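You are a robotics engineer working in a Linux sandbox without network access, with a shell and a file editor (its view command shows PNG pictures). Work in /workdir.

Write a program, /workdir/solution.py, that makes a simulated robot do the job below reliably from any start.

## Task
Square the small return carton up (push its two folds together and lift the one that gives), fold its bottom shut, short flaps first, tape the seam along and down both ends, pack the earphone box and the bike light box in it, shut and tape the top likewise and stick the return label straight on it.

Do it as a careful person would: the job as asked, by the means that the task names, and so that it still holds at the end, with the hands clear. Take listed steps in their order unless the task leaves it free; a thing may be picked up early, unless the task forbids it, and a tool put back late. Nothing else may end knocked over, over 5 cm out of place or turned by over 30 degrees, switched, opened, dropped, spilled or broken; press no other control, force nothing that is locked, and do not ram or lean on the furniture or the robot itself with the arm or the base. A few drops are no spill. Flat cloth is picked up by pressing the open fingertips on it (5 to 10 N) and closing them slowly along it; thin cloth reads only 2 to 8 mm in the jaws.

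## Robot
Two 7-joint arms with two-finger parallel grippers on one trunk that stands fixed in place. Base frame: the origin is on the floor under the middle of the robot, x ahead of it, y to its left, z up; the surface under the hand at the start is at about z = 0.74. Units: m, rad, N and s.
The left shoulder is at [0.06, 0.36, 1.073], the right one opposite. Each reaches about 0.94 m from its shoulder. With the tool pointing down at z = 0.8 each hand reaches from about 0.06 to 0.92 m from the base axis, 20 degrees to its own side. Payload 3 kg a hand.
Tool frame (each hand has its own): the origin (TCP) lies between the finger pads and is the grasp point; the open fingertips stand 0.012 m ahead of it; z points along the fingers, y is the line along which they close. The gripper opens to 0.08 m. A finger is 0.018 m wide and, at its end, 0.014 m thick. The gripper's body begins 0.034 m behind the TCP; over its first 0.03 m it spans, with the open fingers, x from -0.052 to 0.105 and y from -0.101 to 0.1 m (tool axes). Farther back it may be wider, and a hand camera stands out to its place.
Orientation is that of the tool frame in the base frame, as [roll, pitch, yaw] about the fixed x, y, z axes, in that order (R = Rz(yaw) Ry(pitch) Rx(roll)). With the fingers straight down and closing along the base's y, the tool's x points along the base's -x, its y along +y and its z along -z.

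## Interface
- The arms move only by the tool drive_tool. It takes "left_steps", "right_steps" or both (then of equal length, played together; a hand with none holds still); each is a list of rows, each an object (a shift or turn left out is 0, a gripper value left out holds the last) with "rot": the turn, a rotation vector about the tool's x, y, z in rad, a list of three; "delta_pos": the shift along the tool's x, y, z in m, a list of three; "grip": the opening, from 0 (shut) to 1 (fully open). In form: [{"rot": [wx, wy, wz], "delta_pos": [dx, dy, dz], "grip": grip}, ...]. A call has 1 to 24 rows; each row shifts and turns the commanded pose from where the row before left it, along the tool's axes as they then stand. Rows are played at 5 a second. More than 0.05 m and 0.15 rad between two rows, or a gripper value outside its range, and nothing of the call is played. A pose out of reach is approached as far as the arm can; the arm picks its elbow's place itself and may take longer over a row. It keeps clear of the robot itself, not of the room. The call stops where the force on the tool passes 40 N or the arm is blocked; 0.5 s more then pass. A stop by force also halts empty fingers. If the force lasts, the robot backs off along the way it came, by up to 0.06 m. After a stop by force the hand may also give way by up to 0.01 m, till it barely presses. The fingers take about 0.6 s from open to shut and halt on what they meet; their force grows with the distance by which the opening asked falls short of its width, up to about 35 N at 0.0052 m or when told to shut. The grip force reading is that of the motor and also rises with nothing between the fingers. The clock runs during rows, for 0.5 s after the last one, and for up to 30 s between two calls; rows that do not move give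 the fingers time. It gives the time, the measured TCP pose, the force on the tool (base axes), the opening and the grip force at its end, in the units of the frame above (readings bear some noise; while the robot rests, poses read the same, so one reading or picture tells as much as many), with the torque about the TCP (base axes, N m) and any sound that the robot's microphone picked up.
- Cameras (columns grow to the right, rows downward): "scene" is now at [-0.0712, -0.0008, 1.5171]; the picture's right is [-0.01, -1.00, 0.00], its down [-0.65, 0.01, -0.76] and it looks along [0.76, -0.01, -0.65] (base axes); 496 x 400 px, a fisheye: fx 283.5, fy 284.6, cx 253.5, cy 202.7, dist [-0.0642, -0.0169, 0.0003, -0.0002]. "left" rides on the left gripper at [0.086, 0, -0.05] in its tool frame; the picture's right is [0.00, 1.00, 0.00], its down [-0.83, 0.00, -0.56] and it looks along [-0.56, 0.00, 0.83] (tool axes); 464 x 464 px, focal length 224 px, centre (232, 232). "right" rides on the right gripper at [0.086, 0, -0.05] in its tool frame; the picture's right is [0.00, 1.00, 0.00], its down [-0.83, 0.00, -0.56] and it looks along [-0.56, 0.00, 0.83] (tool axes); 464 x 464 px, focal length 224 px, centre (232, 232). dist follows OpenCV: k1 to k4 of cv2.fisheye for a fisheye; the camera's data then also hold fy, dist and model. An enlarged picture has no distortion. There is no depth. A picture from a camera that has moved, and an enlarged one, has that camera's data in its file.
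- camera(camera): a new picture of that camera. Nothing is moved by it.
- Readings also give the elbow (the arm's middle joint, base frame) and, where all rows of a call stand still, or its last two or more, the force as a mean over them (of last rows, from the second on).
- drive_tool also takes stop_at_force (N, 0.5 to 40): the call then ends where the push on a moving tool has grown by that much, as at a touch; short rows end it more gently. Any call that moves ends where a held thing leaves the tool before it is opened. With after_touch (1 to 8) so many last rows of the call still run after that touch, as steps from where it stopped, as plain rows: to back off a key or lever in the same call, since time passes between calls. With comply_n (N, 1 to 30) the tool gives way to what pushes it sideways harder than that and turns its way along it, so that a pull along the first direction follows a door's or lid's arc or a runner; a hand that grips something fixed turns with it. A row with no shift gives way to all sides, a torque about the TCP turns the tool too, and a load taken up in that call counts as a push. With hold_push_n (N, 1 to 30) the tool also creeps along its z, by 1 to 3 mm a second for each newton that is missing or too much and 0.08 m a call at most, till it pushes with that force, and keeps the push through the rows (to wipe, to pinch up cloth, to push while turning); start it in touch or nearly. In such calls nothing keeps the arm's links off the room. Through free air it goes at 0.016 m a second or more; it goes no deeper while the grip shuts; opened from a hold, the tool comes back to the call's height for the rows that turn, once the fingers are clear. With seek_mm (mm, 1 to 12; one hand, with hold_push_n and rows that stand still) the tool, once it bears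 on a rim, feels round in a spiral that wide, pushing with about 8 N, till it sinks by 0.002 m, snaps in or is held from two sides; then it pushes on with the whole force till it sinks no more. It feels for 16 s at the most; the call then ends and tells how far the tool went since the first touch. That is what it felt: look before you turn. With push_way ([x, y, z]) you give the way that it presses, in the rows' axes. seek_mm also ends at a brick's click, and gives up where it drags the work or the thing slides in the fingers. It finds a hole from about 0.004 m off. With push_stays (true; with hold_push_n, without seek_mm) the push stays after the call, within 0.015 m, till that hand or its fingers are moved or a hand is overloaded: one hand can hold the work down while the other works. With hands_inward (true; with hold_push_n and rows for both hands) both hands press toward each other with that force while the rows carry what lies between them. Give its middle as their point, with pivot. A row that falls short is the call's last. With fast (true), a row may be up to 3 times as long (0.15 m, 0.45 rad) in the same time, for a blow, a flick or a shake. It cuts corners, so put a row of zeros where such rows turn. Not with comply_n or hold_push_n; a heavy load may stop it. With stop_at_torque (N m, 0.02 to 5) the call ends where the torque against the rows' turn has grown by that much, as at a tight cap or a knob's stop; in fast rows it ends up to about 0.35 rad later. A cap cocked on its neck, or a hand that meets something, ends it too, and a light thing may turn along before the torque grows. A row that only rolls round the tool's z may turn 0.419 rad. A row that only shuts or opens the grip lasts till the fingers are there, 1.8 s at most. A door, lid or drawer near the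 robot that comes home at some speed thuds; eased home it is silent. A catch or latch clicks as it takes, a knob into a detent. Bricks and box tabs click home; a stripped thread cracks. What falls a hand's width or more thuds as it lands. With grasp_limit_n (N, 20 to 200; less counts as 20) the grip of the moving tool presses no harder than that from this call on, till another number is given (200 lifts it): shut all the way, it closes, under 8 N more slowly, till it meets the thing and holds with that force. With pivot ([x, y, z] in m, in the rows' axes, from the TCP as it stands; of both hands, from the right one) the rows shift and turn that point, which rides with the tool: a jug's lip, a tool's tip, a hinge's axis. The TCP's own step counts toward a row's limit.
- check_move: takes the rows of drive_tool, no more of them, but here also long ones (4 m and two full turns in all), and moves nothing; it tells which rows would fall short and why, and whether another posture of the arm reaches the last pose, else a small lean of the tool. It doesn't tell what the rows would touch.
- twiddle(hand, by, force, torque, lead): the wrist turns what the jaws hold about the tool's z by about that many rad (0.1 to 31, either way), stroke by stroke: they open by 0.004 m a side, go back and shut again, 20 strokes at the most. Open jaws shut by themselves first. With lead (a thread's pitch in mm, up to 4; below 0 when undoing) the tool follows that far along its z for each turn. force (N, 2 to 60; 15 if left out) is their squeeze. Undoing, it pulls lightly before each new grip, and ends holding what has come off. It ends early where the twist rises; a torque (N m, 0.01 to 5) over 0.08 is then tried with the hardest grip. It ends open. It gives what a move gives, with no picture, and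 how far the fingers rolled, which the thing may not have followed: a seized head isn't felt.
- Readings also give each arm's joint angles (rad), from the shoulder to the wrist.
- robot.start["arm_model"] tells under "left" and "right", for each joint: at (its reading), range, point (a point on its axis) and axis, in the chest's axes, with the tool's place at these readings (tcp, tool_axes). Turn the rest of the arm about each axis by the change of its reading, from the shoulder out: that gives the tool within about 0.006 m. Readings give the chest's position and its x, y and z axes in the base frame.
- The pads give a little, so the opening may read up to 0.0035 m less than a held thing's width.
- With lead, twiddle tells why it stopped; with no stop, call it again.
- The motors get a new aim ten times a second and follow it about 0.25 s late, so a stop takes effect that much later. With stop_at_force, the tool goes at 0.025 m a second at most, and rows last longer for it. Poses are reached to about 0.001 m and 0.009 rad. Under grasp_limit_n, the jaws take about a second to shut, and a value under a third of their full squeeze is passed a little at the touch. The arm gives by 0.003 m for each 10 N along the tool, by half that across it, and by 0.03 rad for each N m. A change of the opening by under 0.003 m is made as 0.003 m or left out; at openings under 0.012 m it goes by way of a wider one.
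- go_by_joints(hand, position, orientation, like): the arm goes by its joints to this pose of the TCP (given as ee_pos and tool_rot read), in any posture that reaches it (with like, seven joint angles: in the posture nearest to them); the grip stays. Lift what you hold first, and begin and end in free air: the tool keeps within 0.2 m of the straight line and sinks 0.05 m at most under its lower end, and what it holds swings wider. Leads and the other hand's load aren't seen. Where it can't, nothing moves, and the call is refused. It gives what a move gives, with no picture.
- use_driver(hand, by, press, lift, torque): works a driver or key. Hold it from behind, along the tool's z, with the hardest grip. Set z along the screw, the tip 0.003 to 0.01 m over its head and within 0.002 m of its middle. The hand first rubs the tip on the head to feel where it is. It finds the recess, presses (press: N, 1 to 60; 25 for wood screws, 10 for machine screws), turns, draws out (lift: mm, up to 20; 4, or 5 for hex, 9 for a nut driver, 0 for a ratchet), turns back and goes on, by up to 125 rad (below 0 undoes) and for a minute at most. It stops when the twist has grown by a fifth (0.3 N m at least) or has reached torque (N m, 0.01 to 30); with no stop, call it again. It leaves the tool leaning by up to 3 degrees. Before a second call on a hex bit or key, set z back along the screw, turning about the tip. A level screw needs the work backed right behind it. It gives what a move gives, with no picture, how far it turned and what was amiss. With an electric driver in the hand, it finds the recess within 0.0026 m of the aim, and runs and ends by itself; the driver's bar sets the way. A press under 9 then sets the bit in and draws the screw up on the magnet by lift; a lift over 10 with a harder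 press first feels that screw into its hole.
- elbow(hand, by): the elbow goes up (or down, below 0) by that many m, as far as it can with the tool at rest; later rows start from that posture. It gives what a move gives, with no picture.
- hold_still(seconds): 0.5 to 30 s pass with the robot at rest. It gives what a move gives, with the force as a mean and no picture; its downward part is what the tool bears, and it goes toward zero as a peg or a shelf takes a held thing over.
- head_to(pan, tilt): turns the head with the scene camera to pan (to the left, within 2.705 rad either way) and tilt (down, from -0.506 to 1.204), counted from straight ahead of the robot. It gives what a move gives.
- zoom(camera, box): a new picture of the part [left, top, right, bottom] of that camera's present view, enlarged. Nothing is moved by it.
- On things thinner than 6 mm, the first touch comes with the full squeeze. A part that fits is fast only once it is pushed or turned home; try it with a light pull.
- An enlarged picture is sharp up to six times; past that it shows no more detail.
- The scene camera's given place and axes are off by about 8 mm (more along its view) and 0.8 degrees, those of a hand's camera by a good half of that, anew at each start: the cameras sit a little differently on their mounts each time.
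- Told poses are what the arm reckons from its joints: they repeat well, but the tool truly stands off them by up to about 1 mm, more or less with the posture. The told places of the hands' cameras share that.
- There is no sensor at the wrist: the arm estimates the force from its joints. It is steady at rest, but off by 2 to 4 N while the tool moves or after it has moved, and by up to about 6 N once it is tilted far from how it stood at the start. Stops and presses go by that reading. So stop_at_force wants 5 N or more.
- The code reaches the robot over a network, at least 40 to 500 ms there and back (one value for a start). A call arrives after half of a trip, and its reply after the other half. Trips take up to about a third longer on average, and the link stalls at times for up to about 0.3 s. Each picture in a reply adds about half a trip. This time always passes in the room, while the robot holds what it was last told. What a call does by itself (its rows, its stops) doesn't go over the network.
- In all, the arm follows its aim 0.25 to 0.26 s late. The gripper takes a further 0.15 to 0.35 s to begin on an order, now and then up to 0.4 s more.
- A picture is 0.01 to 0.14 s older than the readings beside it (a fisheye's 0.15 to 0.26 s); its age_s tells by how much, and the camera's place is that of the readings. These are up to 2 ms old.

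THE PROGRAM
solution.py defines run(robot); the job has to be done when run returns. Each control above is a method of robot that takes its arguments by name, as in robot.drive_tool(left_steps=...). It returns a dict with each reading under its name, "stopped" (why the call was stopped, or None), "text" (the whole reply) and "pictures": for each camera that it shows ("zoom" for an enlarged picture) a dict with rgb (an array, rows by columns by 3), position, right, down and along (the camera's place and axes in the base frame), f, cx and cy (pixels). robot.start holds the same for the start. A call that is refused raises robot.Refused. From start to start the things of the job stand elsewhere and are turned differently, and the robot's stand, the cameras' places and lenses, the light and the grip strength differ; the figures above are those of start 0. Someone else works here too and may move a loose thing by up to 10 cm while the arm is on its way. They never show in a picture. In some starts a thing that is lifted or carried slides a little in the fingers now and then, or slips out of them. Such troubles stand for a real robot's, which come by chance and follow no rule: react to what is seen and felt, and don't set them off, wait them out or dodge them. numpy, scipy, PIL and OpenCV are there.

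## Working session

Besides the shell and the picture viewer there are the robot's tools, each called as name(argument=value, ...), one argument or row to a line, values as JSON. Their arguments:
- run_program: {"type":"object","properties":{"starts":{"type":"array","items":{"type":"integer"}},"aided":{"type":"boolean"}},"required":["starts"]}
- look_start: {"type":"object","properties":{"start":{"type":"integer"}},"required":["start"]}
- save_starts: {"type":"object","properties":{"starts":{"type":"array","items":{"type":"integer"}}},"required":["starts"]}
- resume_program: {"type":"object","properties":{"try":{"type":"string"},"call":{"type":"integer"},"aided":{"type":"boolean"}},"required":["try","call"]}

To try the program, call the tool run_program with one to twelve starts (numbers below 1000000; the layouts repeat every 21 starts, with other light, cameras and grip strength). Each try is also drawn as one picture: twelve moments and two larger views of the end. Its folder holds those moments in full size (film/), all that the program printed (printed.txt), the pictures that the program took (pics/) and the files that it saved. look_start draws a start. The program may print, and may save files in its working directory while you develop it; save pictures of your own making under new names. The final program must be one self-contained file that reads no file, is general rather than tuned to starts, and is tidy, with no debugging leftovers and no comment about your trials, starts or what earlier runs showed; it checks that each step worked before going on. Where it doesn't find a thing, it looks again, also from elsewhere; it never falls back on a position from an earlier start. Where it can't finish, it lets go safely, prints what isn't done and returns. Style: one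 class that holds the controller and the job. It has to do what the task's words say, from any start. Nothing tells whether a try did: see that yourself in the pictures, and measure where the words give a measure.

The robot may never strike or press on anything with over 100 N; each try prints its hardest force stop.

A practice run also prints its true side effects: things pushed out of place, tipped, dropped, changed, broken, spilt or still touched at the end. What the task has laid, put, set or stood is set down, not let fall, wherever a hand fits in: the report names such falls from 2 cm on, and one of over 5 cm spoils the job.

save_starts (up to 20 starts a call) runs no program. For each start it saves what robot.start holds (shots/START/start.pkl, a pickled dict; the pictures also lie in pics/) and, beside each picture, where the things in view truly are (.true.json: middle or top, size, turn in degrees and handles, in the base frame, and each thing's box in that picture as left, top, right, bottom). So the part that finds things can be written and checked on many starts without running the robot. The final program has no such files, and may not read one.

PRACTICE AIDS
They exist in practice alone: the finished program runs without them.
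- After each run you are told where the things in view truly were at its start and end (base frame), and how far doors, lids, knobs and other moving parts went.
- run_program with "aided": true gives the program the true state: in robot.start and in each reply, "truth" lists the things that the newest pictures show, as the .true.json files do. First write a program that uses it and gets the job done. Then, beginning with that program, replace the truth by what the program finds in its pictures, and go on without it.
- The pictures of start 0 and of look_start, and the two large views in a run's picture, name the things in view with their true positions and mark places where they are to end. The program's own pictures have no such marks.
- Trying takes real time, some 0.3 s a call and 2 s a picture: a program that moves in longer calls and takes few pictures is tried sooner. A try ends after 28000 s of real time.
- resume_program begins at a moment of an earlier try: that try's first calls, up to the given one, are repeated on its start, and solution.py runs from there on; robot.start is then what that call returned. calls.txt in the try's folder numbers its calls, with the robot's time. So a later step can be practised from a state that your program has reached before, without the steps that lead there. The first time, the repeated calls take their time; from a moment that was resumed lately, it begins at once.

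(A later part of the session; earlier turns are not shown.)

run_program(
  starts=[3,4,6,1],
  aided=true,
)

```text
start 3: the program ran to its end; ended at 83 s after 59 calls; force stops 0; side effects: rt label is still touched; picture: runs/059_start3/film.png
truly, at the start (base frame, m): earphone box middle [0.612, 0.407, 0.757], turned 27.0 degrees; small return carton inside top [0.653, 0.105, 0.818], turned -90.0 degrees; bike light box middle [0.892, 0.083, 0.76], turned -93.0 degrees; return label middle [0.738, -0.425, 0.815], turned -90.0 degrees; red tape gun middle [0.719, -0.262, 0.769], turned 0.0 degrees; small return carton back bottom flap middle [0.609, -0.045, 0.751], turned to 0.0 degrees (shut 90.0, open 0.0); small return carton back wall middle [0.695, -0.045, 0.751], turned to 178.0 degrees (shut 90.0, open 0.0); small return carton left bottom flap middle [0.613, 0.14, 0.748], turned to 0.0 degrees (shut 90.0, open 0.0); small return carton back top flap middle [0.781, -0.045, 0.751], turned to 0.0 degrees (shut 90.0, open 0.0); small return carton front bottom flap middle [0.609, 0.105, 0.742], turned to 0.0 degrees (shut 90.0, open 0.0); label feeder middle [0.771, -0.425, 0.777], turned -90.0 degrees; small return carton left wall middle [0.695, 0.14, 0.748], turned to 2.0 degrees (shut 90.0, open 0.0); small return carton left top flap middle [0.777, 0.14, 0.748], turned to 0.0 degrees (shut 90.0, open 0.0); small return carton front top flap middle [0.781, 0.105, 0.742], turned to 0.0 degrees (shut 90.0, open 0.0)
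truly, at the end (base frame, m): earphone box middle [0.612, 0.407, 0.757], turned 27.0 degrees; small return carton inside top [0.653, 0.105, 0.818], turned -90.0 degrees; bike light box middle [0.892, 0.083, 0.76], turned -93.0 degrees; return label middle [0.612, -0.199, 1.071], turned -150.0 degrees; red tape gun middle [0.719, -0.262, 0.769], turned 0.0 degrees; small return carton back bottom flap middle [0.609, -0.045, 0.751], turned to 0.0 degrees (shut 90.0, open 0.0); small return carton right wall middle [0.695, -0.08, 0.744], turned to 2.0 degrees (shut 90.0, open 0.0); small return carton back wall middle [0.695, -0.045, 0.751], turned to 178.0 degrees (shut 90.0, open 0.0); small return carton back top flap middle [0.781, -0.045, 0.751], turned to 0.0 degrees (shut 90.0, open 0.0); label feeder middle [0.771, -0.425, 0.777], turned -90.0 degrees
truly, parts that move: small return carton back bottom flap turns from 90 (shut) to 0 (open) degrees: 0 at the start, 0 to 0 on the way, 0 at the end; small return carton back wall turns from 90 (shut) to 0 (open) degrees: 178 at the start, 178 to 178 on the way, 178 at the end; small return carton left bottom flap turns from 90 (shut) to 0 (open) degrees: 0 at the start, 0 to 0 on the way, 0 at the end; small return carton back top flap turns from 90 (shut) to 0 (open) degrees: 0 at the start, 0 to 0 on the way, 0 at the end; small return carton front bottom flap turns from 90 (shut) to 0 (open) degrees: 0 at the start, 0 to 0 on the way, 0 at the end; small return carton left wall turns from 90 (shut) to 0 (open) degrees: 2 at the start, 2 to 2 on the way, 2 at the end; small return carton left top flap turns from 90 (shut) to 0 (open) degrees: 0 at the start, 0 to 0 on the way, 0 at the end; small return carton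 front top flap turns from 90 (shut) to 0 (open) degrees: 0 at the start, 0 to 0 on the way, 0 at the end

start 4: the program ran to its end; ended at 42 s after 31 calls; force stops 0; side effects: rt label is still touched; picture: runs/059_start4/film.png
truly, at the start (base frame, m): small return carton middle [0.655, 0.216, 0.742], turned -69.0 degrees; earphone box middle [0.607, 0.414, 0.757], turned -32.0 degrees; small return carton inside top [0.615, 0.2, 0.818], turned -69.0 degrees; bike light box middle [0.798, 0.469, 0.76], turned -116.0 degrees; return label middle [0.718, -0.36, 0.815], turned -64.0 degrees; small return carton back bottom flap middle [0.629, 0.045, 0.751], turned to 0.0 degrees (shut 90.0, open 0.0); small return carton right bottom flap middle [0.646, 0.013, 0.744], turned to -0.0 degrees (shut 90.0, open 0.0); small return carton back wall middle [0.709, 0.076, 0.751], turned to 178.0 degrees (shut 90.0, open 0.0); red tape gun middle [0.738, -0.129, 0.769], turned -5.0 degrees; small return carton front bottom flap middle [0.574, 0.184, 0.742], turned to 0.0 degrees (shut 90.0, open 0.0); small return carton left bottom flap middle [0.565, 0.218, 0.748], turned to 0.0 degrees (shut 90.0, open 0.0); small return carton left wall middle [0.642, 0.248, 0.748], turned to 2.0 degrees (shut 90.0, open 0.0); small return carton back top flap middle [0.79, 0.108, 0.751], turned to 0.0 degrees (shut 90.0, open 0.0); label feeder middle [0.748, -0.346, 0.777], turned -64.0 degrees; small return carton left top flap middle [0.719, 0.278, 0.748], turned to 0.0 degrees (shut 90.0, open 0.0)
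truly, at the end (base frame, m): small return carton middle [0.655, 0.216, 0.742], turned -69.0 degrees; earphone box middle [0.607, 0.414, 0.757], turned -32.0 degrees; small return carton inside top [0.615, 0.2, 0.818], turned -69.0 degrees; bike light box middle [0.798, 0.469, 0.76], turned -116.0 degrees; return label middle [0.549, -0.2, 1.012], turned -90.0 degrees; red tape gun middle [0.738, -0.129, 0.769], turned -5.0 degrees; label feeder middle [0.748, -0.346, 0.777], turned -64.0 degrees; small return carton right bottom flap middle [0.646, 0.013, 0.744], turned to -0.0 degrees (shut 90.0, open 0.0); small return carton back bottom flap middle [0.629, 0.045, 0.751], turned to 0.0 degrees (shut 90.0, open 0.0); small return carton left bottom flap middle [0.565, 0.218, 0.748], turned to 0.0 degrees (shut 90.0, open 0.0); small return carton right wall middle [0.722, 0.043, 0.744], turned to 2.0 degrees (shut 90.0, open 0.0); small return carton back wall middle [0.709, 0.076, 0.751], turned to 178.0 degrees (shut 90.0, open 0.0); small return carton left wall middle [0.642, 0.248, 0.748], turned to 2.0 degrees (shut 90.0, open 0.0); small return carton front bottom flap middle [0.574, 0.184, 0.742], turned to 0.0 degrees (shut 90.0, open 0.0)
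truly, parts that move: small return carton back bottom flap turns from 90 (shut) to 0 (open) degrees: 0 at the start, 0 to 0 on the way, 0 at the end; small return carton right bottom flap turns from 90 (shut) to 0 (open) degrees: -0 at the start, -0 to -0 on the way, -0 at the end; small return carton back wall turns from 90 (shut) to 0 (open) degrees: 178 at the start, 178 to 178 on the way, 178 at the end; small return carton front bottom flap turns from 90 (shut) to 0 (open) degrees: 0 at the start, 0 to 0 on the way, 0 at the end; small return carton left bottom flap turns from 90 (shut) to 0 (open) degrees: 0 at the start, 0 to 0 on the way, 0 at the end; small return carton left wall turns from 90 (shut) to 0 (open) degrees: 2 at the start, 2 to 2 on the way, 2 at the end; small return carton back top flap turns from 90 (shut) to 0 (open) degrees: 0 at the start, 0 to 0 on the way, 0 at the end; small return carton left top flap turns from 90 (shut) to 0 (open) degrees: 0 at the start, 0 to 0 on the way, 0 at the end

start 6: the program ran to its end; ended at 44 s after 31 calls; force stops 0; side effects: rt label is still touched; picture: runs/059_start6/film.png
truly, at the start (base frame, m): small return carton middle [0.665, 0.09, 0.742], turned -88.0 degrees; earphone box middle [0.635, 0.386, 0.757], turned -146.0 degrees; small return carton inside top [0.623, 0.089, 0.818], turned -88.0 degrees; bike light box middle [0.781, 0.327, 0.76], turned 105.0 degrees; return label middle [0.628, -0.476, 0.815], turned -55.0 degrees; small return carton back bottom flap middle [0.584, -0.062, 0.751], turned to 0.0 degrees (shut 90.0, open 0.0); red tape gun middle [0.715, -0.246, 0.769], turned 9.0 degrees; small return carton back wall middle [0.67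, -0.06, 0.751], turned to 178.0 degrees (shut 90.0, open 0.0); small return carton left bottom flap middle [0.582, 0.123, 0.748], turned to 0.0 degrees (shut 90.0, open 0.0); small return carton back top flap middle [0.756, -0.057, 0.751], turned to 0.0 degrees (shut 90.0, open 0.0); small return carton left wall middle [0.664, 0.125, 0.748], turned to 2.0 degrees (shut 90.0, open 0.0); small return carton front bottom flap middle [0.579, 0.087, 0.742], turned to 0.0 degrees (shut 90.0, open 0.0); label feeder middle [0.655, -0.457, 0.777], turned -55.0 degrees; small return carton left top flap middle [0.747, 0.128, 0.748], turned to 0.0 degrees (shut 90.0, open 0.0); small return carton front top flap middle [0.752, 0.093, 0.742], turned to 0.0 degrees (shut 90.0, open 0.0)
truly, at the end (base frame, m): small return carton middle [0.665, 0.09, 0.742], turned -88.0 degrees; earphone box middle [0.635, 0.386, 0.757], turned -146.0 degrees; small return carton inside top [0.623, 0.089, 0.818], turned -88.0 degrees; bike light box middle [0.781, 0.327, 0.76], turned 105.0 degrees; return label middle [0.55, -0.199, 1.009], turned -90.0 degrees; small return carton right bottom flap middle [0.588, -0.097, 0.744], turned to -0.0 degrees (shut 90.0, open 0.0); small return carton back bottom flap middle [0.584, -0.062, 0.751], turned to 0.0 degrees (shut 90.0, open 0.0); red tape gun middle [0.715, -0.246, 0.769], turned 9.0 degrees; small return carton right wall middle [0.671, -0.095, 0.744], turned to 2.0 degrees (shut 90.0, open 0.0); small return carton back wall middle [0.67, -0.06, 0.751], turned to 178.0 degrees (shut 90.0, open 0.0); label feeder middle [0.655, -0.457, 0.777], turned -55.0 degrees; small return carton back top flap middle [0.756, -0.057, 0.751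], turned to 0.0 degrees (shut 90.0, open 0.0); small return carton front bottom flap middle [0.579, 0.087, 0.742], turned to 0.0 degrees (shut 90.0, open 0.0); small return carton left bottom flap middle [0.582, 0.123, 0.748], turned to 0.0 degrees (shut 90.0, open 0.0)
truly, parts that move: small return carton back bottom flap turns from 90 (shut) to 0 (open) degrees: 0 at the start, 0 to 0 on the way, 0 at the end; small return carton back wall turns from 90 (shut) to 0 (open) degrees: 178 at the start, 178 to 178 on the way, 178 at the end; small return carton left bottom flap turns from 90 (shut) to 0 (open) degrees: 0 at the start, 0 to 0 on the way, 0 at the end; small return carton back top flap turns from 90 (shut) to 0 (open) degrees: 0 at the start, 0 to 0 on the way, 0 at the end; small return carton left wall turns from 90 (shut) to 0 (open) degrees: 2 at the start, 2 to 2 on the way, 2 at the end; small return carton front bottom flap turns from 90 (shut) to 0 (open) degrees: 0 at the start, 0 to 0 on the way, 0 at the end; small return carton left top flap turns from 90 (shut) to 0 (open) degrees: 0 at the start, 0 to 0 on the way, 0 at the end; small return carton front top flap turns from 90 (shut) to 0 (open) degrees: 0 at the start, 0 to 0 on the way, 0 at the end

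start 1: the program crashed; ended at 6 s after 5 calls; force stops 0; side effects: none; picture: runs/059_start1/film.png
truly, at the start (base frame, m): small return carton middle [0.658, 0.227, 0.742], turned -62.0 degrees; earphone box middle [0.612, 0.441, 0.757], turned 65.0 degrees; small return carton inside top [0.621, 0.207, 0.818], turned -62.0 degrees; bike light box middle [0.643, 0.555, 0.76], turned -48.0 degrees; return label middle [0.635, -0.325, 0.815], turned -113.0 degrees; small return carton back bottom flap middle [0.653, 0.055, 0.751], turned to 0.0 degrees (shut 90.0, open 0.0); small return carton left bottom flap middle [0.569, 0.219, 0.748], turned to 0.0 degrees (shut 90.0, open 0.0); small return carton left wall middle [0.642, 0.258, 0.748], turned to 2.0 degrees (shut 90.0, open 0.0); small return carton front bottom flap middle [0.582, 0.187, 0.742], turned to 0.0 degrees (shut 90.0, open 0.0); small return carton back wall middle [0.729, 0.095, 0.751], turned to 178.0 degrees (shut 90.0, open 0.0); small return carton left top flap middle [0.714, 0.297, 0.748], turned to 0.0 degrees (shut 90.0, open 0.0); small return carton back top flap middle [0.805, 0.136, 0.751], turned to 0.0 degrees (shut 90.0, open 0.0); small return carton front top flap middle [0.734, 0.268, 0.742], turned to 0.0 degrees (shut 90.0, open 0.0)
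truly, at the end (base frame, m): small return carton middle [0.658, 0.227, 0.742], turned -62.0 degrees; earphone box middle [0.612, 0.441, 0.757], turned 65.0 degrees; small return carton inside top [0.621, 0.207, 0.818], turned -62.0 degrees; bike light box middle [0.643, 0.555, 0.76], turned -48.0 degrees; return label middle [0.635, -0.325, 0.815], turned -113.0 degrees; label feeder middle [0.665, -0.338, 0.777], turned -113.0 degrees; small return carton left bottom flap middle [0.569, 0.219, 0.748], turned to 0.0 degrees (shut 90.0, open 0.0); small return carton left wall middle [0.642, 0.258, 0.748], turned to 2.0 degrees (shut 90.0, open 0.0); small return carton front bottom flap middle [0.582, 0.187, 0.742], turned to 0.0 degrees (shut 90.0, open 0.0)
truly, parts that move: small return carton back bottom flap turns from 90 (shut) to 0 (open) degrees: 0 at the start, 0 to 0 on the way, 0 at the end; small return carton left bottom flap turns from 90 (shut) to 0 (open) degrees: 0 at the start, 0 to 0 on the way, 0 at the end; small return carton left wall turns from 90 (shut) to 0 (open) degrees: 2 at the start, 2 to 2 on the way, 2 at the end; small return carton front bottom flap turns from 90 (shut) to 0 (open) degrees: 0 at the start, 0 to 0 on the way, 0 at the end; small return carton back wall turns from 90 (shut) to 0 (open) degrees: 178 at the start, 178 to 178 on the way, 178 at the end; small return carton left top flap turns from 90 (shut) to 0 (open) degrees: 0 at the start, 0 to 0 on the way, 0 at the end; small return carton back top flap turns from 90 (shut) to 0 (open) degrees: 0 at the start, 0 to 0 on the way, 0 at the end; small return carton front top flap turns from 90 (shut) to 0 (open) degrees: 0 at the start, 0 to 0 on the way, 0 at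 the end
Traceback (most recent call last):
  File "solution.py", line 992, in run
    def run(robot): X(robot).run()
                    ~~~~~~~~~~~~^^
  File "solution.py", line 983, in run
    try: self.take_label()
         ~~~~~~~~~~~~~~~^^
  File "solution.py", line 747, in take_label
    self.jump('right', self.scooping(label, -0.09, 0.06, wide),
    ~~~~~~~~~^^^^^^^^^^^^^^^^^^^^^^^^^^^^^^^^^^^^^^^^^^^^^^^^^^
  File "solution.py", line 179, in jump
    reply = self.note(self.robot.go_by_joints(hand=hand, position=pose[0].tolist(),
                      ~~~~~~~~~~~~~~~~~~~~~~~^^^^^^^^^^^^^^^^^^^^^^^^^^^^^^^^^^^^^^
  File "solution.py", line 869, in call
    d = self._d; r = f(**kw); d.calls += 1
                     ~^^^^^^
Refused: it found no way there; nothing moved
```

```bash
cd /workdir && cat job.py
```

```text
"""Builds, packs, tapes and labels the small return carton with two arms."""
import numpy as np
import cv2
from scipy.spatial.transform import Rotation

HANDS = ('left', 'right')
SIDE = {'left': 1, 'right': -1}
HOME = {'left': [-0.13, -0.36, 0.0, 2.25, 0.0, 1.27, -0.13], 'right': [0.33, -0.37, -0.17, 2.25, -0.06, 1.27, 0.18]}
TABLE = 0.74
HALF_L, HALF_W, WALL, FLAP, CARD = 0.11, 0.075, 0.096, 0.076, 0.0035
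RIM_UPSIDE_DOWN = TABLE + FLAP + WALL
RIM_UPRIGHT = TABLE + CARD + WALL
TIP = 0.012
BOXES = {'earphone box': (0.054, 0.088, 0.034), 'bike light box': (0.046, 0.115, 0.040)}
GUN_GRIP = np.array([-0.051, -0.017, TABLE + 0.029])
UPRIGHT = np.array([[0.0, 1, 0], [0, 0, 1], [1, 0, 0]])
ROLLER = np.array([-0.191, -0.0345, 0.0])
ROLLER_R = 0.011
TAIL = 0.056
LABEL_HALF, LABEL_TAB, LABEL_PITCH, FEEDER = (0.05, 0.033), 0.03, 60, 0.815


def vec(*values):
    return np.array(values, float)


def sin(degrees):
    return np.sin(np.radians(degrees))


def cos(degrees):
    return np.cos(np.radians(degrees))


def rx(degrees):
    return Rotation.from_euler('x', degrees, degrees=True).as_matrix()


def ry(degrees):
    return Rotation.from_euler('y', degrees, degrees=True).as_matrix()


def rz(degrees):
    return Rotation.from_euler('z', degrees, degrees=True).as_matrix()


def wrap(angle, period=360.0, middle=0.0):
    return (angle - middle + period / 2) % period - period / 2 + middle


def down(camera_side, tilt=0.0):
    """Fingers down, the hand camera toward an azimuth and raised by a tilt."""
    return rz(camera_side) @ np.diag([1.0, -1.0, -1.0]) @ ry(tilt)


def up(height):
    return vec(0, 0, height)


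class Trouble(Exception):
    """A step did not work."""


class Place:
    """A frame on the table: a point and a turn about the vertical."""

    def __init__(self, x, y, yaw, z=0.0):
        self.origin, self.yaw, self.axes = vec(x, y, z), yaw, rz(yaw)

    def point(self, p):
        return self.origin + np.asarray(p, float) @ self.axes.T

    def local(self, p):
        return (np.asarray(p, float) - self.origin) @ self.axes

    def pose(self, p, axes, opening=None):
        return self.point(p), self.axes @ axes, opening


class Job:
    def __init__(self, robot):
        self.robot = robot
        self.now = robot.start
        self.aim = {hand: (self.position(hand), self.axes(hand)) for hand in HANDS}
        self.heard = ''
        self.boxes = {}
        self.flat = self.carton = self.gun = self.label = None
        self.rim = RIM_UPSIDE_DOWN
        self.long_flaps = 0.0
        self.idle_load = np.zeros(4)
        self.front = 1

    # ---------------------------------------------------------------- motion

    def position(self, hand):
        return np.array(self.now[hand + '_ee_pos'], float)

    def axes(self, hand):
        return Rotation.from_euler('xyz', self.now[hand + '_tool_rot']).as_matrix()

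    def force(self, hand):
        return np.array(self.now.get(hand + '_mean force') or self.now[hand + '_ft_force'], float)

    def opening(self, hand):
        return self.now[hand + '_grip_width']

    def note(self, reply):
        self.now = reply
        self.heard += ' '.join(line for line in reply['text'].splitlines() if line.startswith('heard'))
        return reply

    def resync(self, hand):
        self.aim[hand] = (self.position(hand), self.axes(hand))

    def plan(self, paths, step, turn):
        """Cuts way points (position, axes, opening) into rows; also gives the aim after each row."""
        rows, aims = {hand: [] for hand in paths}, {hand: [] for hand in paths}
        last = {hand: self.aim[hand] for hand in paths}
        for k in range(max(len(path) for path in paths.values())):
            legs, count = {}, 1
            for hand, path in paths.items():
                p, axes, opening = (tuple(path[min(k, len(path) - 1)]) + (None, None))[:3]
                shift = (last[hand][0] if p is None else p) - last[hand][0]
                spin = np.zeros(3) if axes is None else Rotation.from_matrix(last[hand][1].T @ axes).as_rotvec()
                legs[hand] = shift, spin, opening
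                count = max(count, int(np.ceil(max(np.linalg.norm(shift) / step, np.linalg.norm(spin) / turn) - 1e-6)))
            for hand, (shift, spin, opening) in legs.items():
                for _ in range(count):
                    p, axes = last[hand]
                    row = {'delta_pos': (axes.T @ shift / count).tolist(), 'rot': (spin / count).tolist()}
                    if opening is not None:
                        row['grip'] = float(np.clip(opening / 0.08, 0, 1))
                    last[hand] = p + shift / count, axes @ Rotation.from_rotvec(spin / count).as_matrix()
                    rows[hand].append(row)
                    aims[hand].append(last[hand])
        return rows, aims

    def move(self, left=None, right=None, step=0.04, turn=0.14, rest=0, **options):
        """Moves one hand or both through way points. A row that falls short is made up for once."""
        paths = {hand: way if isinstance(way, list) else [way]
                 for hand, way in zip(HANDS, (left, right)) if way is not None}
        rows, aims = self.plan(paths, step, turn)
        for hand in paths:
            rows[hand] += [{'delta_pos': [0.0, 0.0, 0.0]}] * rest
            aims[hand] += aims[hand][-1:] * rest
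        total = len(next(iter(rows.values())))
        size = -(-total // -(-total // 24))
        for first in range(0, total, size):
            steps = {hand + '_steps': rows[hand][first:first + size] for hand in paths}
            resting = {hand: (self.position(hand), self.axes(hand)) for hand in HANDS if hand not in paths}
            reply = self.note(self.robot.drive_tool(**steps, **options))
            short = [hand for hand in paths if hand + ' hand out of reach' in reply['text']]
            for hand in paths:
                self.aim[hand] = aims[hand][min(first + size, total) - 1]
                if reply['stopped'] or hand in short:
                    self.resync(hand)
            if reply['stopped']:
                self.aim.update(resting)
                raise Trouble(reply['stopped'])
            if short:
                miss = max(np.linalg.norm(self.position(hand) - aims[hand][-1][0]) for hand in short)
                if miss > 0.01:
                    raise Trouble('the %s hand cannot reach its aim' % short[0])
                return

    @staticmethod
    def through(ways):
        return {hand: [way[hand] for way in ways] for hand in HANDS}

    def go(self, hand, *ways, **options):
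        self.move(**{hand: list(ways)}, **options)

    def shift(self, hand, by, **options):
        self.go(hand, (self.aim[hand][0] + by,), **options)

    def jump(self, hand, pose, like):
        """Goes to a pose by the joints, in the posture nearest to the given one."""
        turn = Rotation.from_matrix(pose[1] @ ry(1e-3)).as_euler('xyz')
        reply = self.note(self.robot.go_by_joints(hand=hand, position=pose[0].tolist(),
                                                  orientation=turn.tolist(), like=list(like)))
        self.resync(hand)
        if reply['stopped']:
            raise Trouble(reply['stopped'])

    def grip(self, hand, opening, limit=None):
        options = {} if limit is None else {'grasp_limit_n': limit}
        self.note(self.robot.drive_tool(**{hand + '_steps': [{'grip': opening / 0.08}]}, **options))

    def wait(self, seconds):
        self.note(self.robot.hold_still(seconds=seconds))

    @staticmethod
    def parked(hand, camera_side=180):
        return vec(0.5, 0.3 * SIDE[hand], 1.16), down(camera_side)

    def park(self, *hands):
        """Takes hands straight up and then out of the head camera's view of the table."""
        paths = {}
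        for hand in hands:
            p = self.aim[hand][0]
            paths[hand] = [(vec(p[0], p[1], max(p[2], self.rim + 0.11)),), self.parked(hand)]
        self.move(**paths)
        for hand in hands:
            if abs(self.now[hand + '_joint angles'][2] - HOME[hand][2]) > 0.15:
                self.jump(hand, self.parked(hand), HOME[hand])

    def let_go(self):
        """Opens the hands, draws them back along their fingers and parks them."""
        for hand in HANDS:
            self.resync(hand)
            p, axes = self.aim[hand]
            if np.linalg.norm(p - self.parked(hand)[0]) < 0.01:
                continue
            self.grip(hand, min(0.08, self.opening(hand) + 0.03))
            back = p - 0.06 * axes[:, 2]
            self.go(hand, (back,), (vec(back[0], back[1], max(back[2], 1.04)),), step=0.025)
            self.jump(hand, self.parked(hand), HOME[hand])

    def persist(self, action, *args, tries=4):
        """Does something; after a mishap it lets go and begins again."""
        for _ in range(tries - 1):
            try:
                return action(*args)
            except Trouble as trouble:
                print('once more, because:', trouble)
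                self.let_go()
        return action(*args)

    # ---------------------------------------------------------------- boxes

    def box_grip(self, name, tilt):
        """The grip on a box from above, leaning as far as the reach needs; and the lean along the box."""
        box = self.boxes[name]
        away = box.origin[:2] - vec(0.06, 0.36)
        bearing = np.degrees(np.arctan2(away[1], away[0]))
        side = wrap(box.yaw, 180, bearing + 72)
        if tilt is None:
            lean = np.clip((np.linalg.norm(away) - 0.765) / 0.0042, 0, 28)
            tilt, across, depth = lean * cos(side - bearing), lean * sin(side - bearing), 0.008
        else:
            across, depth = 0.0, -0.001
        return box.point(up(TABLE + BOXES[name][2] - depth)), down(side, tilt) @ rx(-across), tilt

    def take_box(self, name, tilt=None):
        p, axes, tilt = self.box_grip(name, tilt)
        self.go('left', (vec(0.6, 0.36, 1.0), down(100), 0.08), (p - 0.1 * axes[:, 2] * vec(1, 1, 0) + up(0.1), axes))
        self.go('left', (p - 0.045 * axes[:, 2], axes), (p, axes), step=0.02, rest=1)
        self.grip('left', 0.0, limit=20)
        if abs(self.opening('left') - BOXES[name][0]) > 0.006:
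            raise Trouble('the %s is not in the hand' % name)
        return p[2], tilt

    def set_aside(self, name):
        """Sets a box down to the left of where the carton is built, within easy reach."""
        self.find_box(name)
        row = max(0.445, self.squaring_place().origin[1] + 0.33)
        box = self.boxes[name]
        if box.origin[1] > row - 0.03 and box.origin[0] < 0.79:
            return
        other = next(b.origin for n, b in self.boxes.items() if n != name)
        spots = [vec(x, row, 0) for x in (0.63, 0.76, 0.695, 0.80)]
        spot = next((s for s in spots if np.linalg.norm(s - other) > 0.125),
                    max(spots, key=lambda s: np.linalg.norm(s - other)))
        height, tilt = self.take_box(name)
        self.shift('left', up(0.02), step=0.01)
        self.shift('left', up(0.03) - 0.04 * self.aim['left'][1][:, 2] * vec(1, 1, 0), step=0.02)
        self.go('left', (spot + up(height + 0.05), down(90, tilt)))
        self.go('left', (spot + up(height + 0.001),), step=0.015, rest=1)
        self.grip('left', 0.08)
        self.shift('left', up(0.1))
        self.boxes[name] = Place(spot[0], spot[1], 90)
        self.park('left')
        self.report('staged ' + name)

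    def clear_work_area(self):
        for name in sorted(BOXES, key=lambda n: self.boxes[n].origin[0]):
            self.persist(self.set_aside, name)

    # ---------------------------------------------------------------- squaring

    def squaring_place(self):
        return Place(0.655, max(0.035, self.gun.origin[1] + 0.32), 0)

    def work_place(self):
        y = np.clip(self.gun.origin[1] + 0.205, 0.0, 0.09)
        return Place(0.64 - 0.15 * y, y, -18 + 75 * y)

    def slide_flat(self):
        """Presses on the flat carton with both hands and slides it square in front of the robot."""
        start, goal = self.flat, self.squaring_place()

        def hands(share, height, side_first=0.0):
            x, y, _ = start.origin + (goal.origin - start.origin) * vec(share, max(share, side_first), 0)
            place = Place(x, y, start.yaw + (goal.yaw - start.yaw) * share)
            return {hand: (place.point(vec(0, 0.125 * SIDE[hand], TABLE + 2 * CARD + TIP + height)),
                           down(90 * SIDE[hand]), 0.0) for hand in HANDS}

        self.move(**hands(0, 0.12))
        self.move(**hands(0, 0.015))
        self.move(**hands(0, -0.002), step=0.005, rest=2)
        self.report('pressing')
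        ways = [hands(0, -0.002, 0.7 if goal.origin[1] > start.origin[1] else 0.0)]
        ways += [hands(k, -0.002, 0.7 if goal.origin[1] > start.origin[1] else 0.0) for k in np.linspace(0.2, 1, 5)]
        self.move(**self.through(ways), step=0.012, rest=1)
        self.move(**hands(1, 0.06), step=0.02)
        self.flat = goal

    def square_up(self):
        """Pushes the two folds together, lifts the right one and bends the tube past square till it stays."""
        x, y, _ = self.flat.origin
        tube = min(y + HALF_W, 0.11)
        squeeze = 0.018

        def base(angle):
            return y + HALF_W + (tube - y - HALF_W) * np.clip((angle - 25) / 50, 0, 1)

        def right(angle, gap=0.0, height=0.0):
            hinge = vec(x, base(angle) - HALF_L - 2 * HALF_W * cos(angle), TABLE + CARD + 2 * HALF_W * sin(angle))
            return hinge + vec(0, -0.007 - gap, 0.0115 + height), down(-90, np.interp(angle, [84, 88], [-5, 0])), 0.055

        def left(angle, gap=0.0, height=0.0):
            lean = np.interp(angle, [0, 30, 85], [8, 16, 38])
            edge = vec(x, base(angle) + HALF_L + 0.0025 + gap, TABLE + height + np.interp(angle, [0, 40, 85], [0.0035, 0.006, 0.028]))
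            axes = down(90, -lean)
            return edge - axes @ vec(-0.009, 0, TIP), axes, 0.055

        def push(angle):
            return -np.interp(angle, [0, 8, 30, 50], [squeeze, squeeze, 0.004, 0.0]) / 2

        self.move(left=left(2, 0.012, 0.06), right=right(2, 0.012, 0.06))
        self.move(left=left(2, 0.012, 0.007), right=right(2, 0.012, 0.007), step=0.02, rest=1)
        self.move(left=left(2, 0.012), right=right(2, 0.012), step=0.002)
        self.move(left=[left(2), left(2, push(2))], right=[right(2), right(2, push(2))], step=0.002, rest=1)
        self.report('squeezed')
        for angles in ([3, 4, 5, 6, 8, 10, 12, 15, 18], range(21, 52, 3), range(54, 85, 3)):
            self.move(left=[left(a, push(a)) for a in angles], right=[right(a, push(a)) for a in angles], rest=2)
            self.report('opened to %d' % angles[-1])
        self.move(right=right(88, 0.001, -0.0035), step=0.002, rest=2)
        self.report('pinned')
        self.move(left=left(85, 0.02, 0.002), step=0.003)
        self.move(left=[left(85, 0.05, 0.03), left(85, 0.12, 0.2), self.parked('left')])
        self.report('alone')
< truncated lines 344-554 >
...    wall, top = HALF_L + CARD + ROLLER_R, CARD + ROLLER_R

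        def steady(y, z):
            return self.steadying(0.03, y, z, down(180) @ rx(50))

        if from_far_end:
            self.go('left', self.at(-0.04, 0, 0.05, down(180), 0.08))
            self.go('left', self.at(-0.04, 0, TIP - 0.005, down(180)), step=0.008)
        else:
            self.go('left', steady(0.14, 0.1), steady(0.056, 0.015))
            self.go('left', steady(0.056, -0.009), step=0.005, rest=2)
        self.take_gun()
        first = HALF_L - 0.007 if from_far_end else -0.02
        far_end = from_far_end and self.now['right_finger_force'] > 28
        over = self.roller(wall + 0.02 if far_end else first, 0.04, 0 if far_end else -8)
        self.go('right', (over[0] + self.carton.axes @ vec(0, -0.16, 0), over[1]), over, step=0.03, turn=0.12, rest=3)
        self.idle_load = self.load()
        self.report('over')

        if far_end:
            self.go('right', self.roller(wall + 0.012, -TAIL, 6), step=0.02, rest=3)
            self.idle_load[3] = self.load()[3]
            depth = self.roll([(wall, z, 6) for z in (-TAIL, -0.033, -0.009)], vec(-1, 0), 5.6, 0.008, 2)
            far_end = depth is not None
            if far_end:
                self.go('right', *[self.roller(wall - ROLLER_R + (ROLLER_R - depth) * cos(a), (top - 0.004) * sin(a), 6)
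                                   for a in range(0, 76, 15)], step=0.003)
            self.go('right', self.roller(wall - 0.006 * far_end + 0.004, top + 0.005, 6), self.roller(first, top + 0.005, 0), step=0.006)
        depth = 0.001
        if from_far_end:
            depth = self.roll([(first, top, 0), (0.08, top, -4), (0.055, top, -8)], vec(0, -1), 8, depth, 5)
            self.report('far part')
            if depth is None:
                raise Trouble('the tape does not take on the seam')
            self.shift('left', up(0.03), step=0.01)
            self.go('left', self.at(-0.04, 0.17, 0.06, down(180)), steady(0.14, 0.04), steady(0.056, 0.015), step=0.03)
            self.go('left', steady(0.056, -0.009), step=0.005, rest=2)
            self.report('steadied')
        spots = [(x, top, np.interp(x, [-0.05, 0.055], [6, -8])) for x in np.linspace(min(first, 0.055), -HALF_L + 0.004, 6 if from_far_end else 3)]
        depth = self.roll(spots, vec(0, -1), 8, depth, 5)
        self.report('top')
        if depth is None:
            raise Trouble('the tape does not take on the seam')
        self.go('right', *[self.roller(-HALF_L - 0.021 * sin(a), 0.02 * cos(a), 6 + a * 98 / 90) for a in range(0, 91, 10)],
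                self.roller(-HALF_L - 0.021, -0.009, 104), step=0.005, rest=3)
        self.idle_load = self.load()
        self.report('round')
        if self.roll([(-wall, z, 104) for z in (-0.009, -0.033, -TAIL)], vec(1, 0), 6.5, depth, 3) is None:
            raise Trouble('the tape does not take on the near end')
        self.heard = ''
        self.go('right', *[self.roller(np.interp(a, [24, 35, 55, 80, 104], [-0.2, -0.17, -0.155, -0.145, -0.135]), -0.056, a)
                           for a in range(104, 23, -8)], self.roller(-0.2, 0.04, 18), step=0.02, turn=0.1)
        self.report('away ' + self.heard)
        self.shift('left', up(0.04), step=0.015)
        self.move(left=[self.at(0.0, 0.22, 0.15, down(180)), self.parked('left')], right=self.roller(-0.1, 0.07, 0), step=0.03, turn=0.12)
        self.go('right', (self.roller(-0.03, 0.07, 0)[0] + self.carton.axes @ vec(0, -0.15, 0),), step=0.03)
        self.put_gun_back()
        self.park('right')
        return far_end

    def turn_round(self):
        """Pushes the carton at opposite corners, twice by a quarter turn, so that its ends change places."""
        for spot in (vec(-HALF_L - CARD, 0.05, 0), vec(-0.05, -HALF_W - CARD, 0)):
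            self.find_carton()
            start = self.carton
            outward = vec(-1, 0, 0) if abs(spot[0]) > HALF_L else vec(0, -1, 0)

            def both(turn, gap, height):
                place = Place(*start.origin[:2], start.yaw - turn, self.rim + height)
                normal = place.axes @ outward
                p = spot + outward * (0.013 * abs(normal[0]) + 0.009 * abs(normal[1]) + gap)
                return {hand: (place.point(p * SIDE[hand]), down(90 * SIDE[hand], -10), 0.0) for hand in HANDS}

            self.move(**both(0, 0.012, 0.09))
            self.move(**both(0, 0.012, -0.012), step=0.02)
            self.move(**self.through([both(a, 0, -0.012) for a in range(0, 91, 5)]), step=0.008, rest=1)
            self.report('pushed round')
            self.move(**self.through([both(90, 0.012, -0.012), both(90, 0.012, 0.09)]), step=0.015)
            self.park(*HANDS)
            self.carton = Place(*start.origin[:2], start.yaw - 90)
        self.carton = Place(*self.carton.origin[:2], self.carton.yaw + 180)
        self.front = -self.front

    def tape_seam(self):
        if not self.lay_strip(True):
            self.turn_round()
            self.find_carton()
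            self.find_gun()
            self.lay_strip(False)

    # ---------------------------------------------------------------- turning over and packing

    def turn_over(self):
        """Clamps the long walls between the fingertips of both hands and turns the carton end over end."""
        contact = 0.848
        offset = contact - (TABLE + FLAP + WALL / 2)
        start, goal = self.carton, self.work_place()

        def clamp(place, turn, middle, gap):
            slope = np.interp(turn, [0, 60, 120, 180], [12, 0, 0, -12])
            ways = {}
            for hand in HANDS:
                side = SIDE[hand]
                axes = down(90 * side, slope - 90)
                tip = vec(0, side * (HALF_W + CARD + gap + 0.009 * abs(sin(slope))), offset + 0.009 * np.sign(slope) * (1 - cos(slope)))
                ways[hand] = place.pose(up(middle) + ry(turn) @ (tip - TIP * axes[:, 2]), ry(turn) @ axes, 0.08)
            return ways

        low, high, squeeze = TABLE + FLAP + WALL / 2, 0.925, -0.005
        self.move(**{hand: self.at(0, 0.2 * SIDE[hand], 0.12, down(90 * SIDE[hand], -25), 0.08) for hand in HANDS})
        self.move(**self.through([clamp(start, 0, low + 0.13, 0.05), clamp(start, 0, low, 0.012)]))
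        self.move(**clamp(start, 0, low, squeeze), step=0.003, rest=2)
        self.report('clamped')
        self.move(**self.through([clamp(start, 0, low + 0.015, squeeze), clamp(goal, 0, high, squeeze)]), step=0.012, rest=2)
        self.report('lifted')
        self.move(**self.through([clamp(goal, a, high, squeeze) for a in range(5, 91, 5)]), rest=2)
        self.report('half turned')
        self.move(**self.through([clamp(goal, a, high, squeeze) for a in range(95, 181, 5)]), rest=2)
        self.report('turned')
        low = TABLE + CARD + WALL / 2
        self.move(**clamp(goal, 180, low + 0.015, squeeze), step=0.015)
        self.move(**clamp(goal, 180, low, squeeze), step=0.004, rest=2)
        self.report('set down')
        self.move(**clamp(goal, 180, low, 0.015), step=0.005)
        self.move(**self.through([clamp(goal, 180, low + 0.04, 0.03), clamp(goal, 180, 1.04, 0.1)]))
        for hand in HANDS:
            self.jump(hand, self.parked(hand), HOME[hand])
        self.carton, self.rim, self.long_flaps = goal, RIM_UPRIGHT, 0.0

    def spread_long_flaps(self):
        """Bends both long flaps outward so that a hand fits into the carton."""
        def both(angle, gap=0.0, lift=0.0):
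            ways = {}
            for hand in HANDS:
                axes = down(90 * SIDE[hand], -25)
                edge = vec(0, SIDE[hand] * (HALF_W + 0.058 * sin(angle) - gap), 0.058 * cos(angle) + lift)
                ways[hand] = self.at(*(edge - axes @ vec(0.009, 0, TIP)), axes, 0.05)
            return ways

        self.move(**both(0, 0.018, 0.08))
        self.move(**both(0, 0.018), step=0.02)
        ways = [both(a, np.interp(a, [0, 25], [0.008, 0])) for a in range(0, 56, 5)]
        self.move(**self.through(ways), rest=2)
        self.report('spread')
        self.wait(6)
        self.move(**both(15, 0.01), step=0.01)
        self.move(**both(15, 0.01, 0.08))
        self.long_flaps = -28.0
        self.park(*HANDS)

    def pack(self, name, floor):
        """Takes a box and sets it down in the middle of the carton, on what lies there."""
        tilt = 16
        self.find_carton()
        self.find_box(name)
        self.take_box(name, tilt)
        self.shift('left', up(0.05), step=0.02)
        inside = floor + BOXES[name][2] + 0.006 - self.rim
        self.go('left', (vec(*self.aim['left'][0][:2] * vec(0.5, 1) + vec(0.32, 0), 0.98), down(90, tilt)),
                self.at(0, 0.001, 0.14, down(90, tilt)), step=0.03)
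        self.go('left', self.at(0, 0.001, 0.05, down(90, tilt)), step=0.02, rest=2)
        self.report('entering')
        self.go('left', self.at(0, 0.001, inside, down(90, tilt)), step=0.008, rest=2)
        self.report('inside')
        self.grip('left', 0.075)
        self.go('left', self.at(0, 0.001, 0.13, down(90, tilt)), step=0.015)
        self.report('packed')
        return floor + BOXES[name][2]

    # ---------------------------------------------------------------- the label

    @staticmethod
    def scooping(label, x, z, opening):
        """The right hand leaning over a label, with the edge of its lower fingertip at a point along and above it."""
        axes = down(270) @ rx(90 - LABEL_PITCH)
        return label.pose(vec(x, 0, z) - axes @ vec(0, opening / 2, TIP), axes, opening)

    def holding_tab(self, label, angle, opening, lift=0.0):
        """The grip on the raised tab while the rest of the label stands on its far end at an angle."""
        body = 2 * LABEL_HALF[0] - LABEL_TAB
        return self.scooping(label, LABEL_HALF[0] - body * cos(angle) - 0.01 * cos(LABEL_PITCH),
                             body * sin(angle) + 0.01 * sin(LABEL_PITCH) + lift, opening)

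    def take_label(self):
        """Raises the tab that overhangs the feeder with one finger, pinches it and peels the label off."""
        label, wide = self.label, 0.06

        def raising(angle, opening, back=0.0):
            edge = vec(LABEL_TAB - LABEL_HALF[0] - 0.028 * cos(angle) - back, 0.028 * sin(angle))
            return self.scooping(label, *(edge + 0.019 * vec(cos(LABEL_PITCH), -sin(LABEL_PITCH))), opening)

        bearing = np.degrees(np.arctan2(label.origin[1] + 0.36, label.origin[0] - 0.2))
        wrist = np.clip((label.yaw - bearing) / 12, -1.2, 1.2)
        self.grip('right', wide)
        self.jump('right', self.scooping(label, -0.09, 0.06, wide),
                  [np.radians(bearing), 0.5, 0.0, 2.1, wrist, 0.2, -1.57 - 1.4 * wrist])
        self.report('before label')
        self.go('right', self.scooping(label, -0.064, 0.005, wide), raising(-10, wide, 0.009), step=0.01)
        self.go('right', raising(-10, wide), step=0.004, rest=1)
        self.report('under label')
        self.go('right', *[raising(a, wide) for a in range(-5, 31, 5)], rest=1)
        self.report('label half')
        self.go('right', *[raising(a, wide) for a in range(35, LABEL_PITCH + 1, 5)], rest=1)
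        self.report('label raised')
        self.go('right', *[raising(LABEL_PITCH, w) for w in np.linspace(wide, 0, 16)], rest=4, grasp_limit_n=200)
        self.report('label pinched')
        self.go('right', *[self.scooping(label, x, z, 0) for x, z in ((-0.035, 0.025), (-0.05, 0.06), (-0.08, 0.16))], step=0.01)
        self.report('label peeled')

    def stick_label(self):
        """Lays the label on the front flap, far end first; the left hand pins it while the right lets go, then presses it on."""
        place = Place(*self.carton.point(vec(0, HALF_W / 2, 0))[:2], self.carton.yaw, self.rim + CARD)

        def pin(y, z):
            return self.steadying(0.04, y, z, down(160) @ rx(54))

        self.jump('right', self.holding_tab(place, LABEL_PITCH + 5, 0, 0.06), [0.7, 0.5, 0.0, 1.9, -0.9, 0.55, 0.1])
        self.report('label over')
        self.go('right', self.holding_tab(place, LABEL_PITCH + 5, 0, 0.01), step=0.02)
        self.go('right', *[self.holding_tab(place, a, 0) for a in range(LABEL_PITCH + 5, -1, -5)], step=0.005, rest=2)
        self.report('label laid')
        self.go('left', pin(0.16, 0.1), pin(0.12, 0.015))
        self.go('left', pin(0.062, 0.012), pin(0.062, -0.007), step=0.006, rest=2)
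        self.report('label pinned')
        self.go('right', *[self.holding_tab(place, 0, w) for w in (0.012, 0.02)], rest=3)
        p = self.aim['right'][0]
        self.go('right', (p + place.axes @ vec(-0.035, 0, 0.003),), step=0.004, rest=2)
        self.report('label left')
        self.go('right', (p + place.axes @ vec(-0.07, -0.03, 0.08),), step=0.015)
        self.jump('right', self.parked('right'), HOME['right'])
        self.report('label free')
        self.go('left', pin(0.07, 0.04), step=0.01)
        for x in (0.035, 0.0, -0.03, -0.04):
            self.go('left', place.pose(vec(x, 0, 0.035), down(180), 0.025))
            self.go('left', place.pose(vec(x, 0, TIP - 0.005), down(180)), step=0.006, rest=4)
            self.report('label pressed')
            self.go('left', place.pose(vec(x, 0, 0.035), down(180)), step=0.01)
        self.park('left')
        self.report('label done')

    # ---------------------------------------------------------------- the job

    def report(self, what, look=True):
        pass

    def steps(self):
        def survey():
            self.park(*HANDS)
            self.find_things()

        def prepare():
            self.clear_work_area()
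            self.find_flat()
            self.slide_flat()

        def square():
            self.find_flat()
            self.square_up()

        def stand():
            self.find_tube()
            self.stand_up()

        def short():
            self.find_carton()
            self.fold_short_flaps()

        def long():
            self.find_carton()
            self.fold_long_flaps()

        def tape():
            self.find_carton()
            self.find_gun()
            self.tape_seam()

        def turn():
            self.find_carton()
            self.turn_over()

        def spread():
            self.find_carton()
            self.spread_long_flaps()

        def pack():
            floor = TABLE + CARD
            for name in BOXES:
                floor = self.persist(self.pack, name, floor)
            self.park('left')

        def label():
            self.find_carton()
            if self.front < 0:
                self.turn_round()
                self.find_carton()
            self.find_label()
            self.take_label()
            self.stick_label()

        return [('survey', survey), ('prepare', prepare), ('square', square), ('stand', stand), ('short1', short),
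                ('long1', long), ('tape1', tape), ('turn', turn), ('spread', spread), ('pack', pack),
                ('short2', short), ('long2', long), ('tape2', tape), ('label', label)]
```

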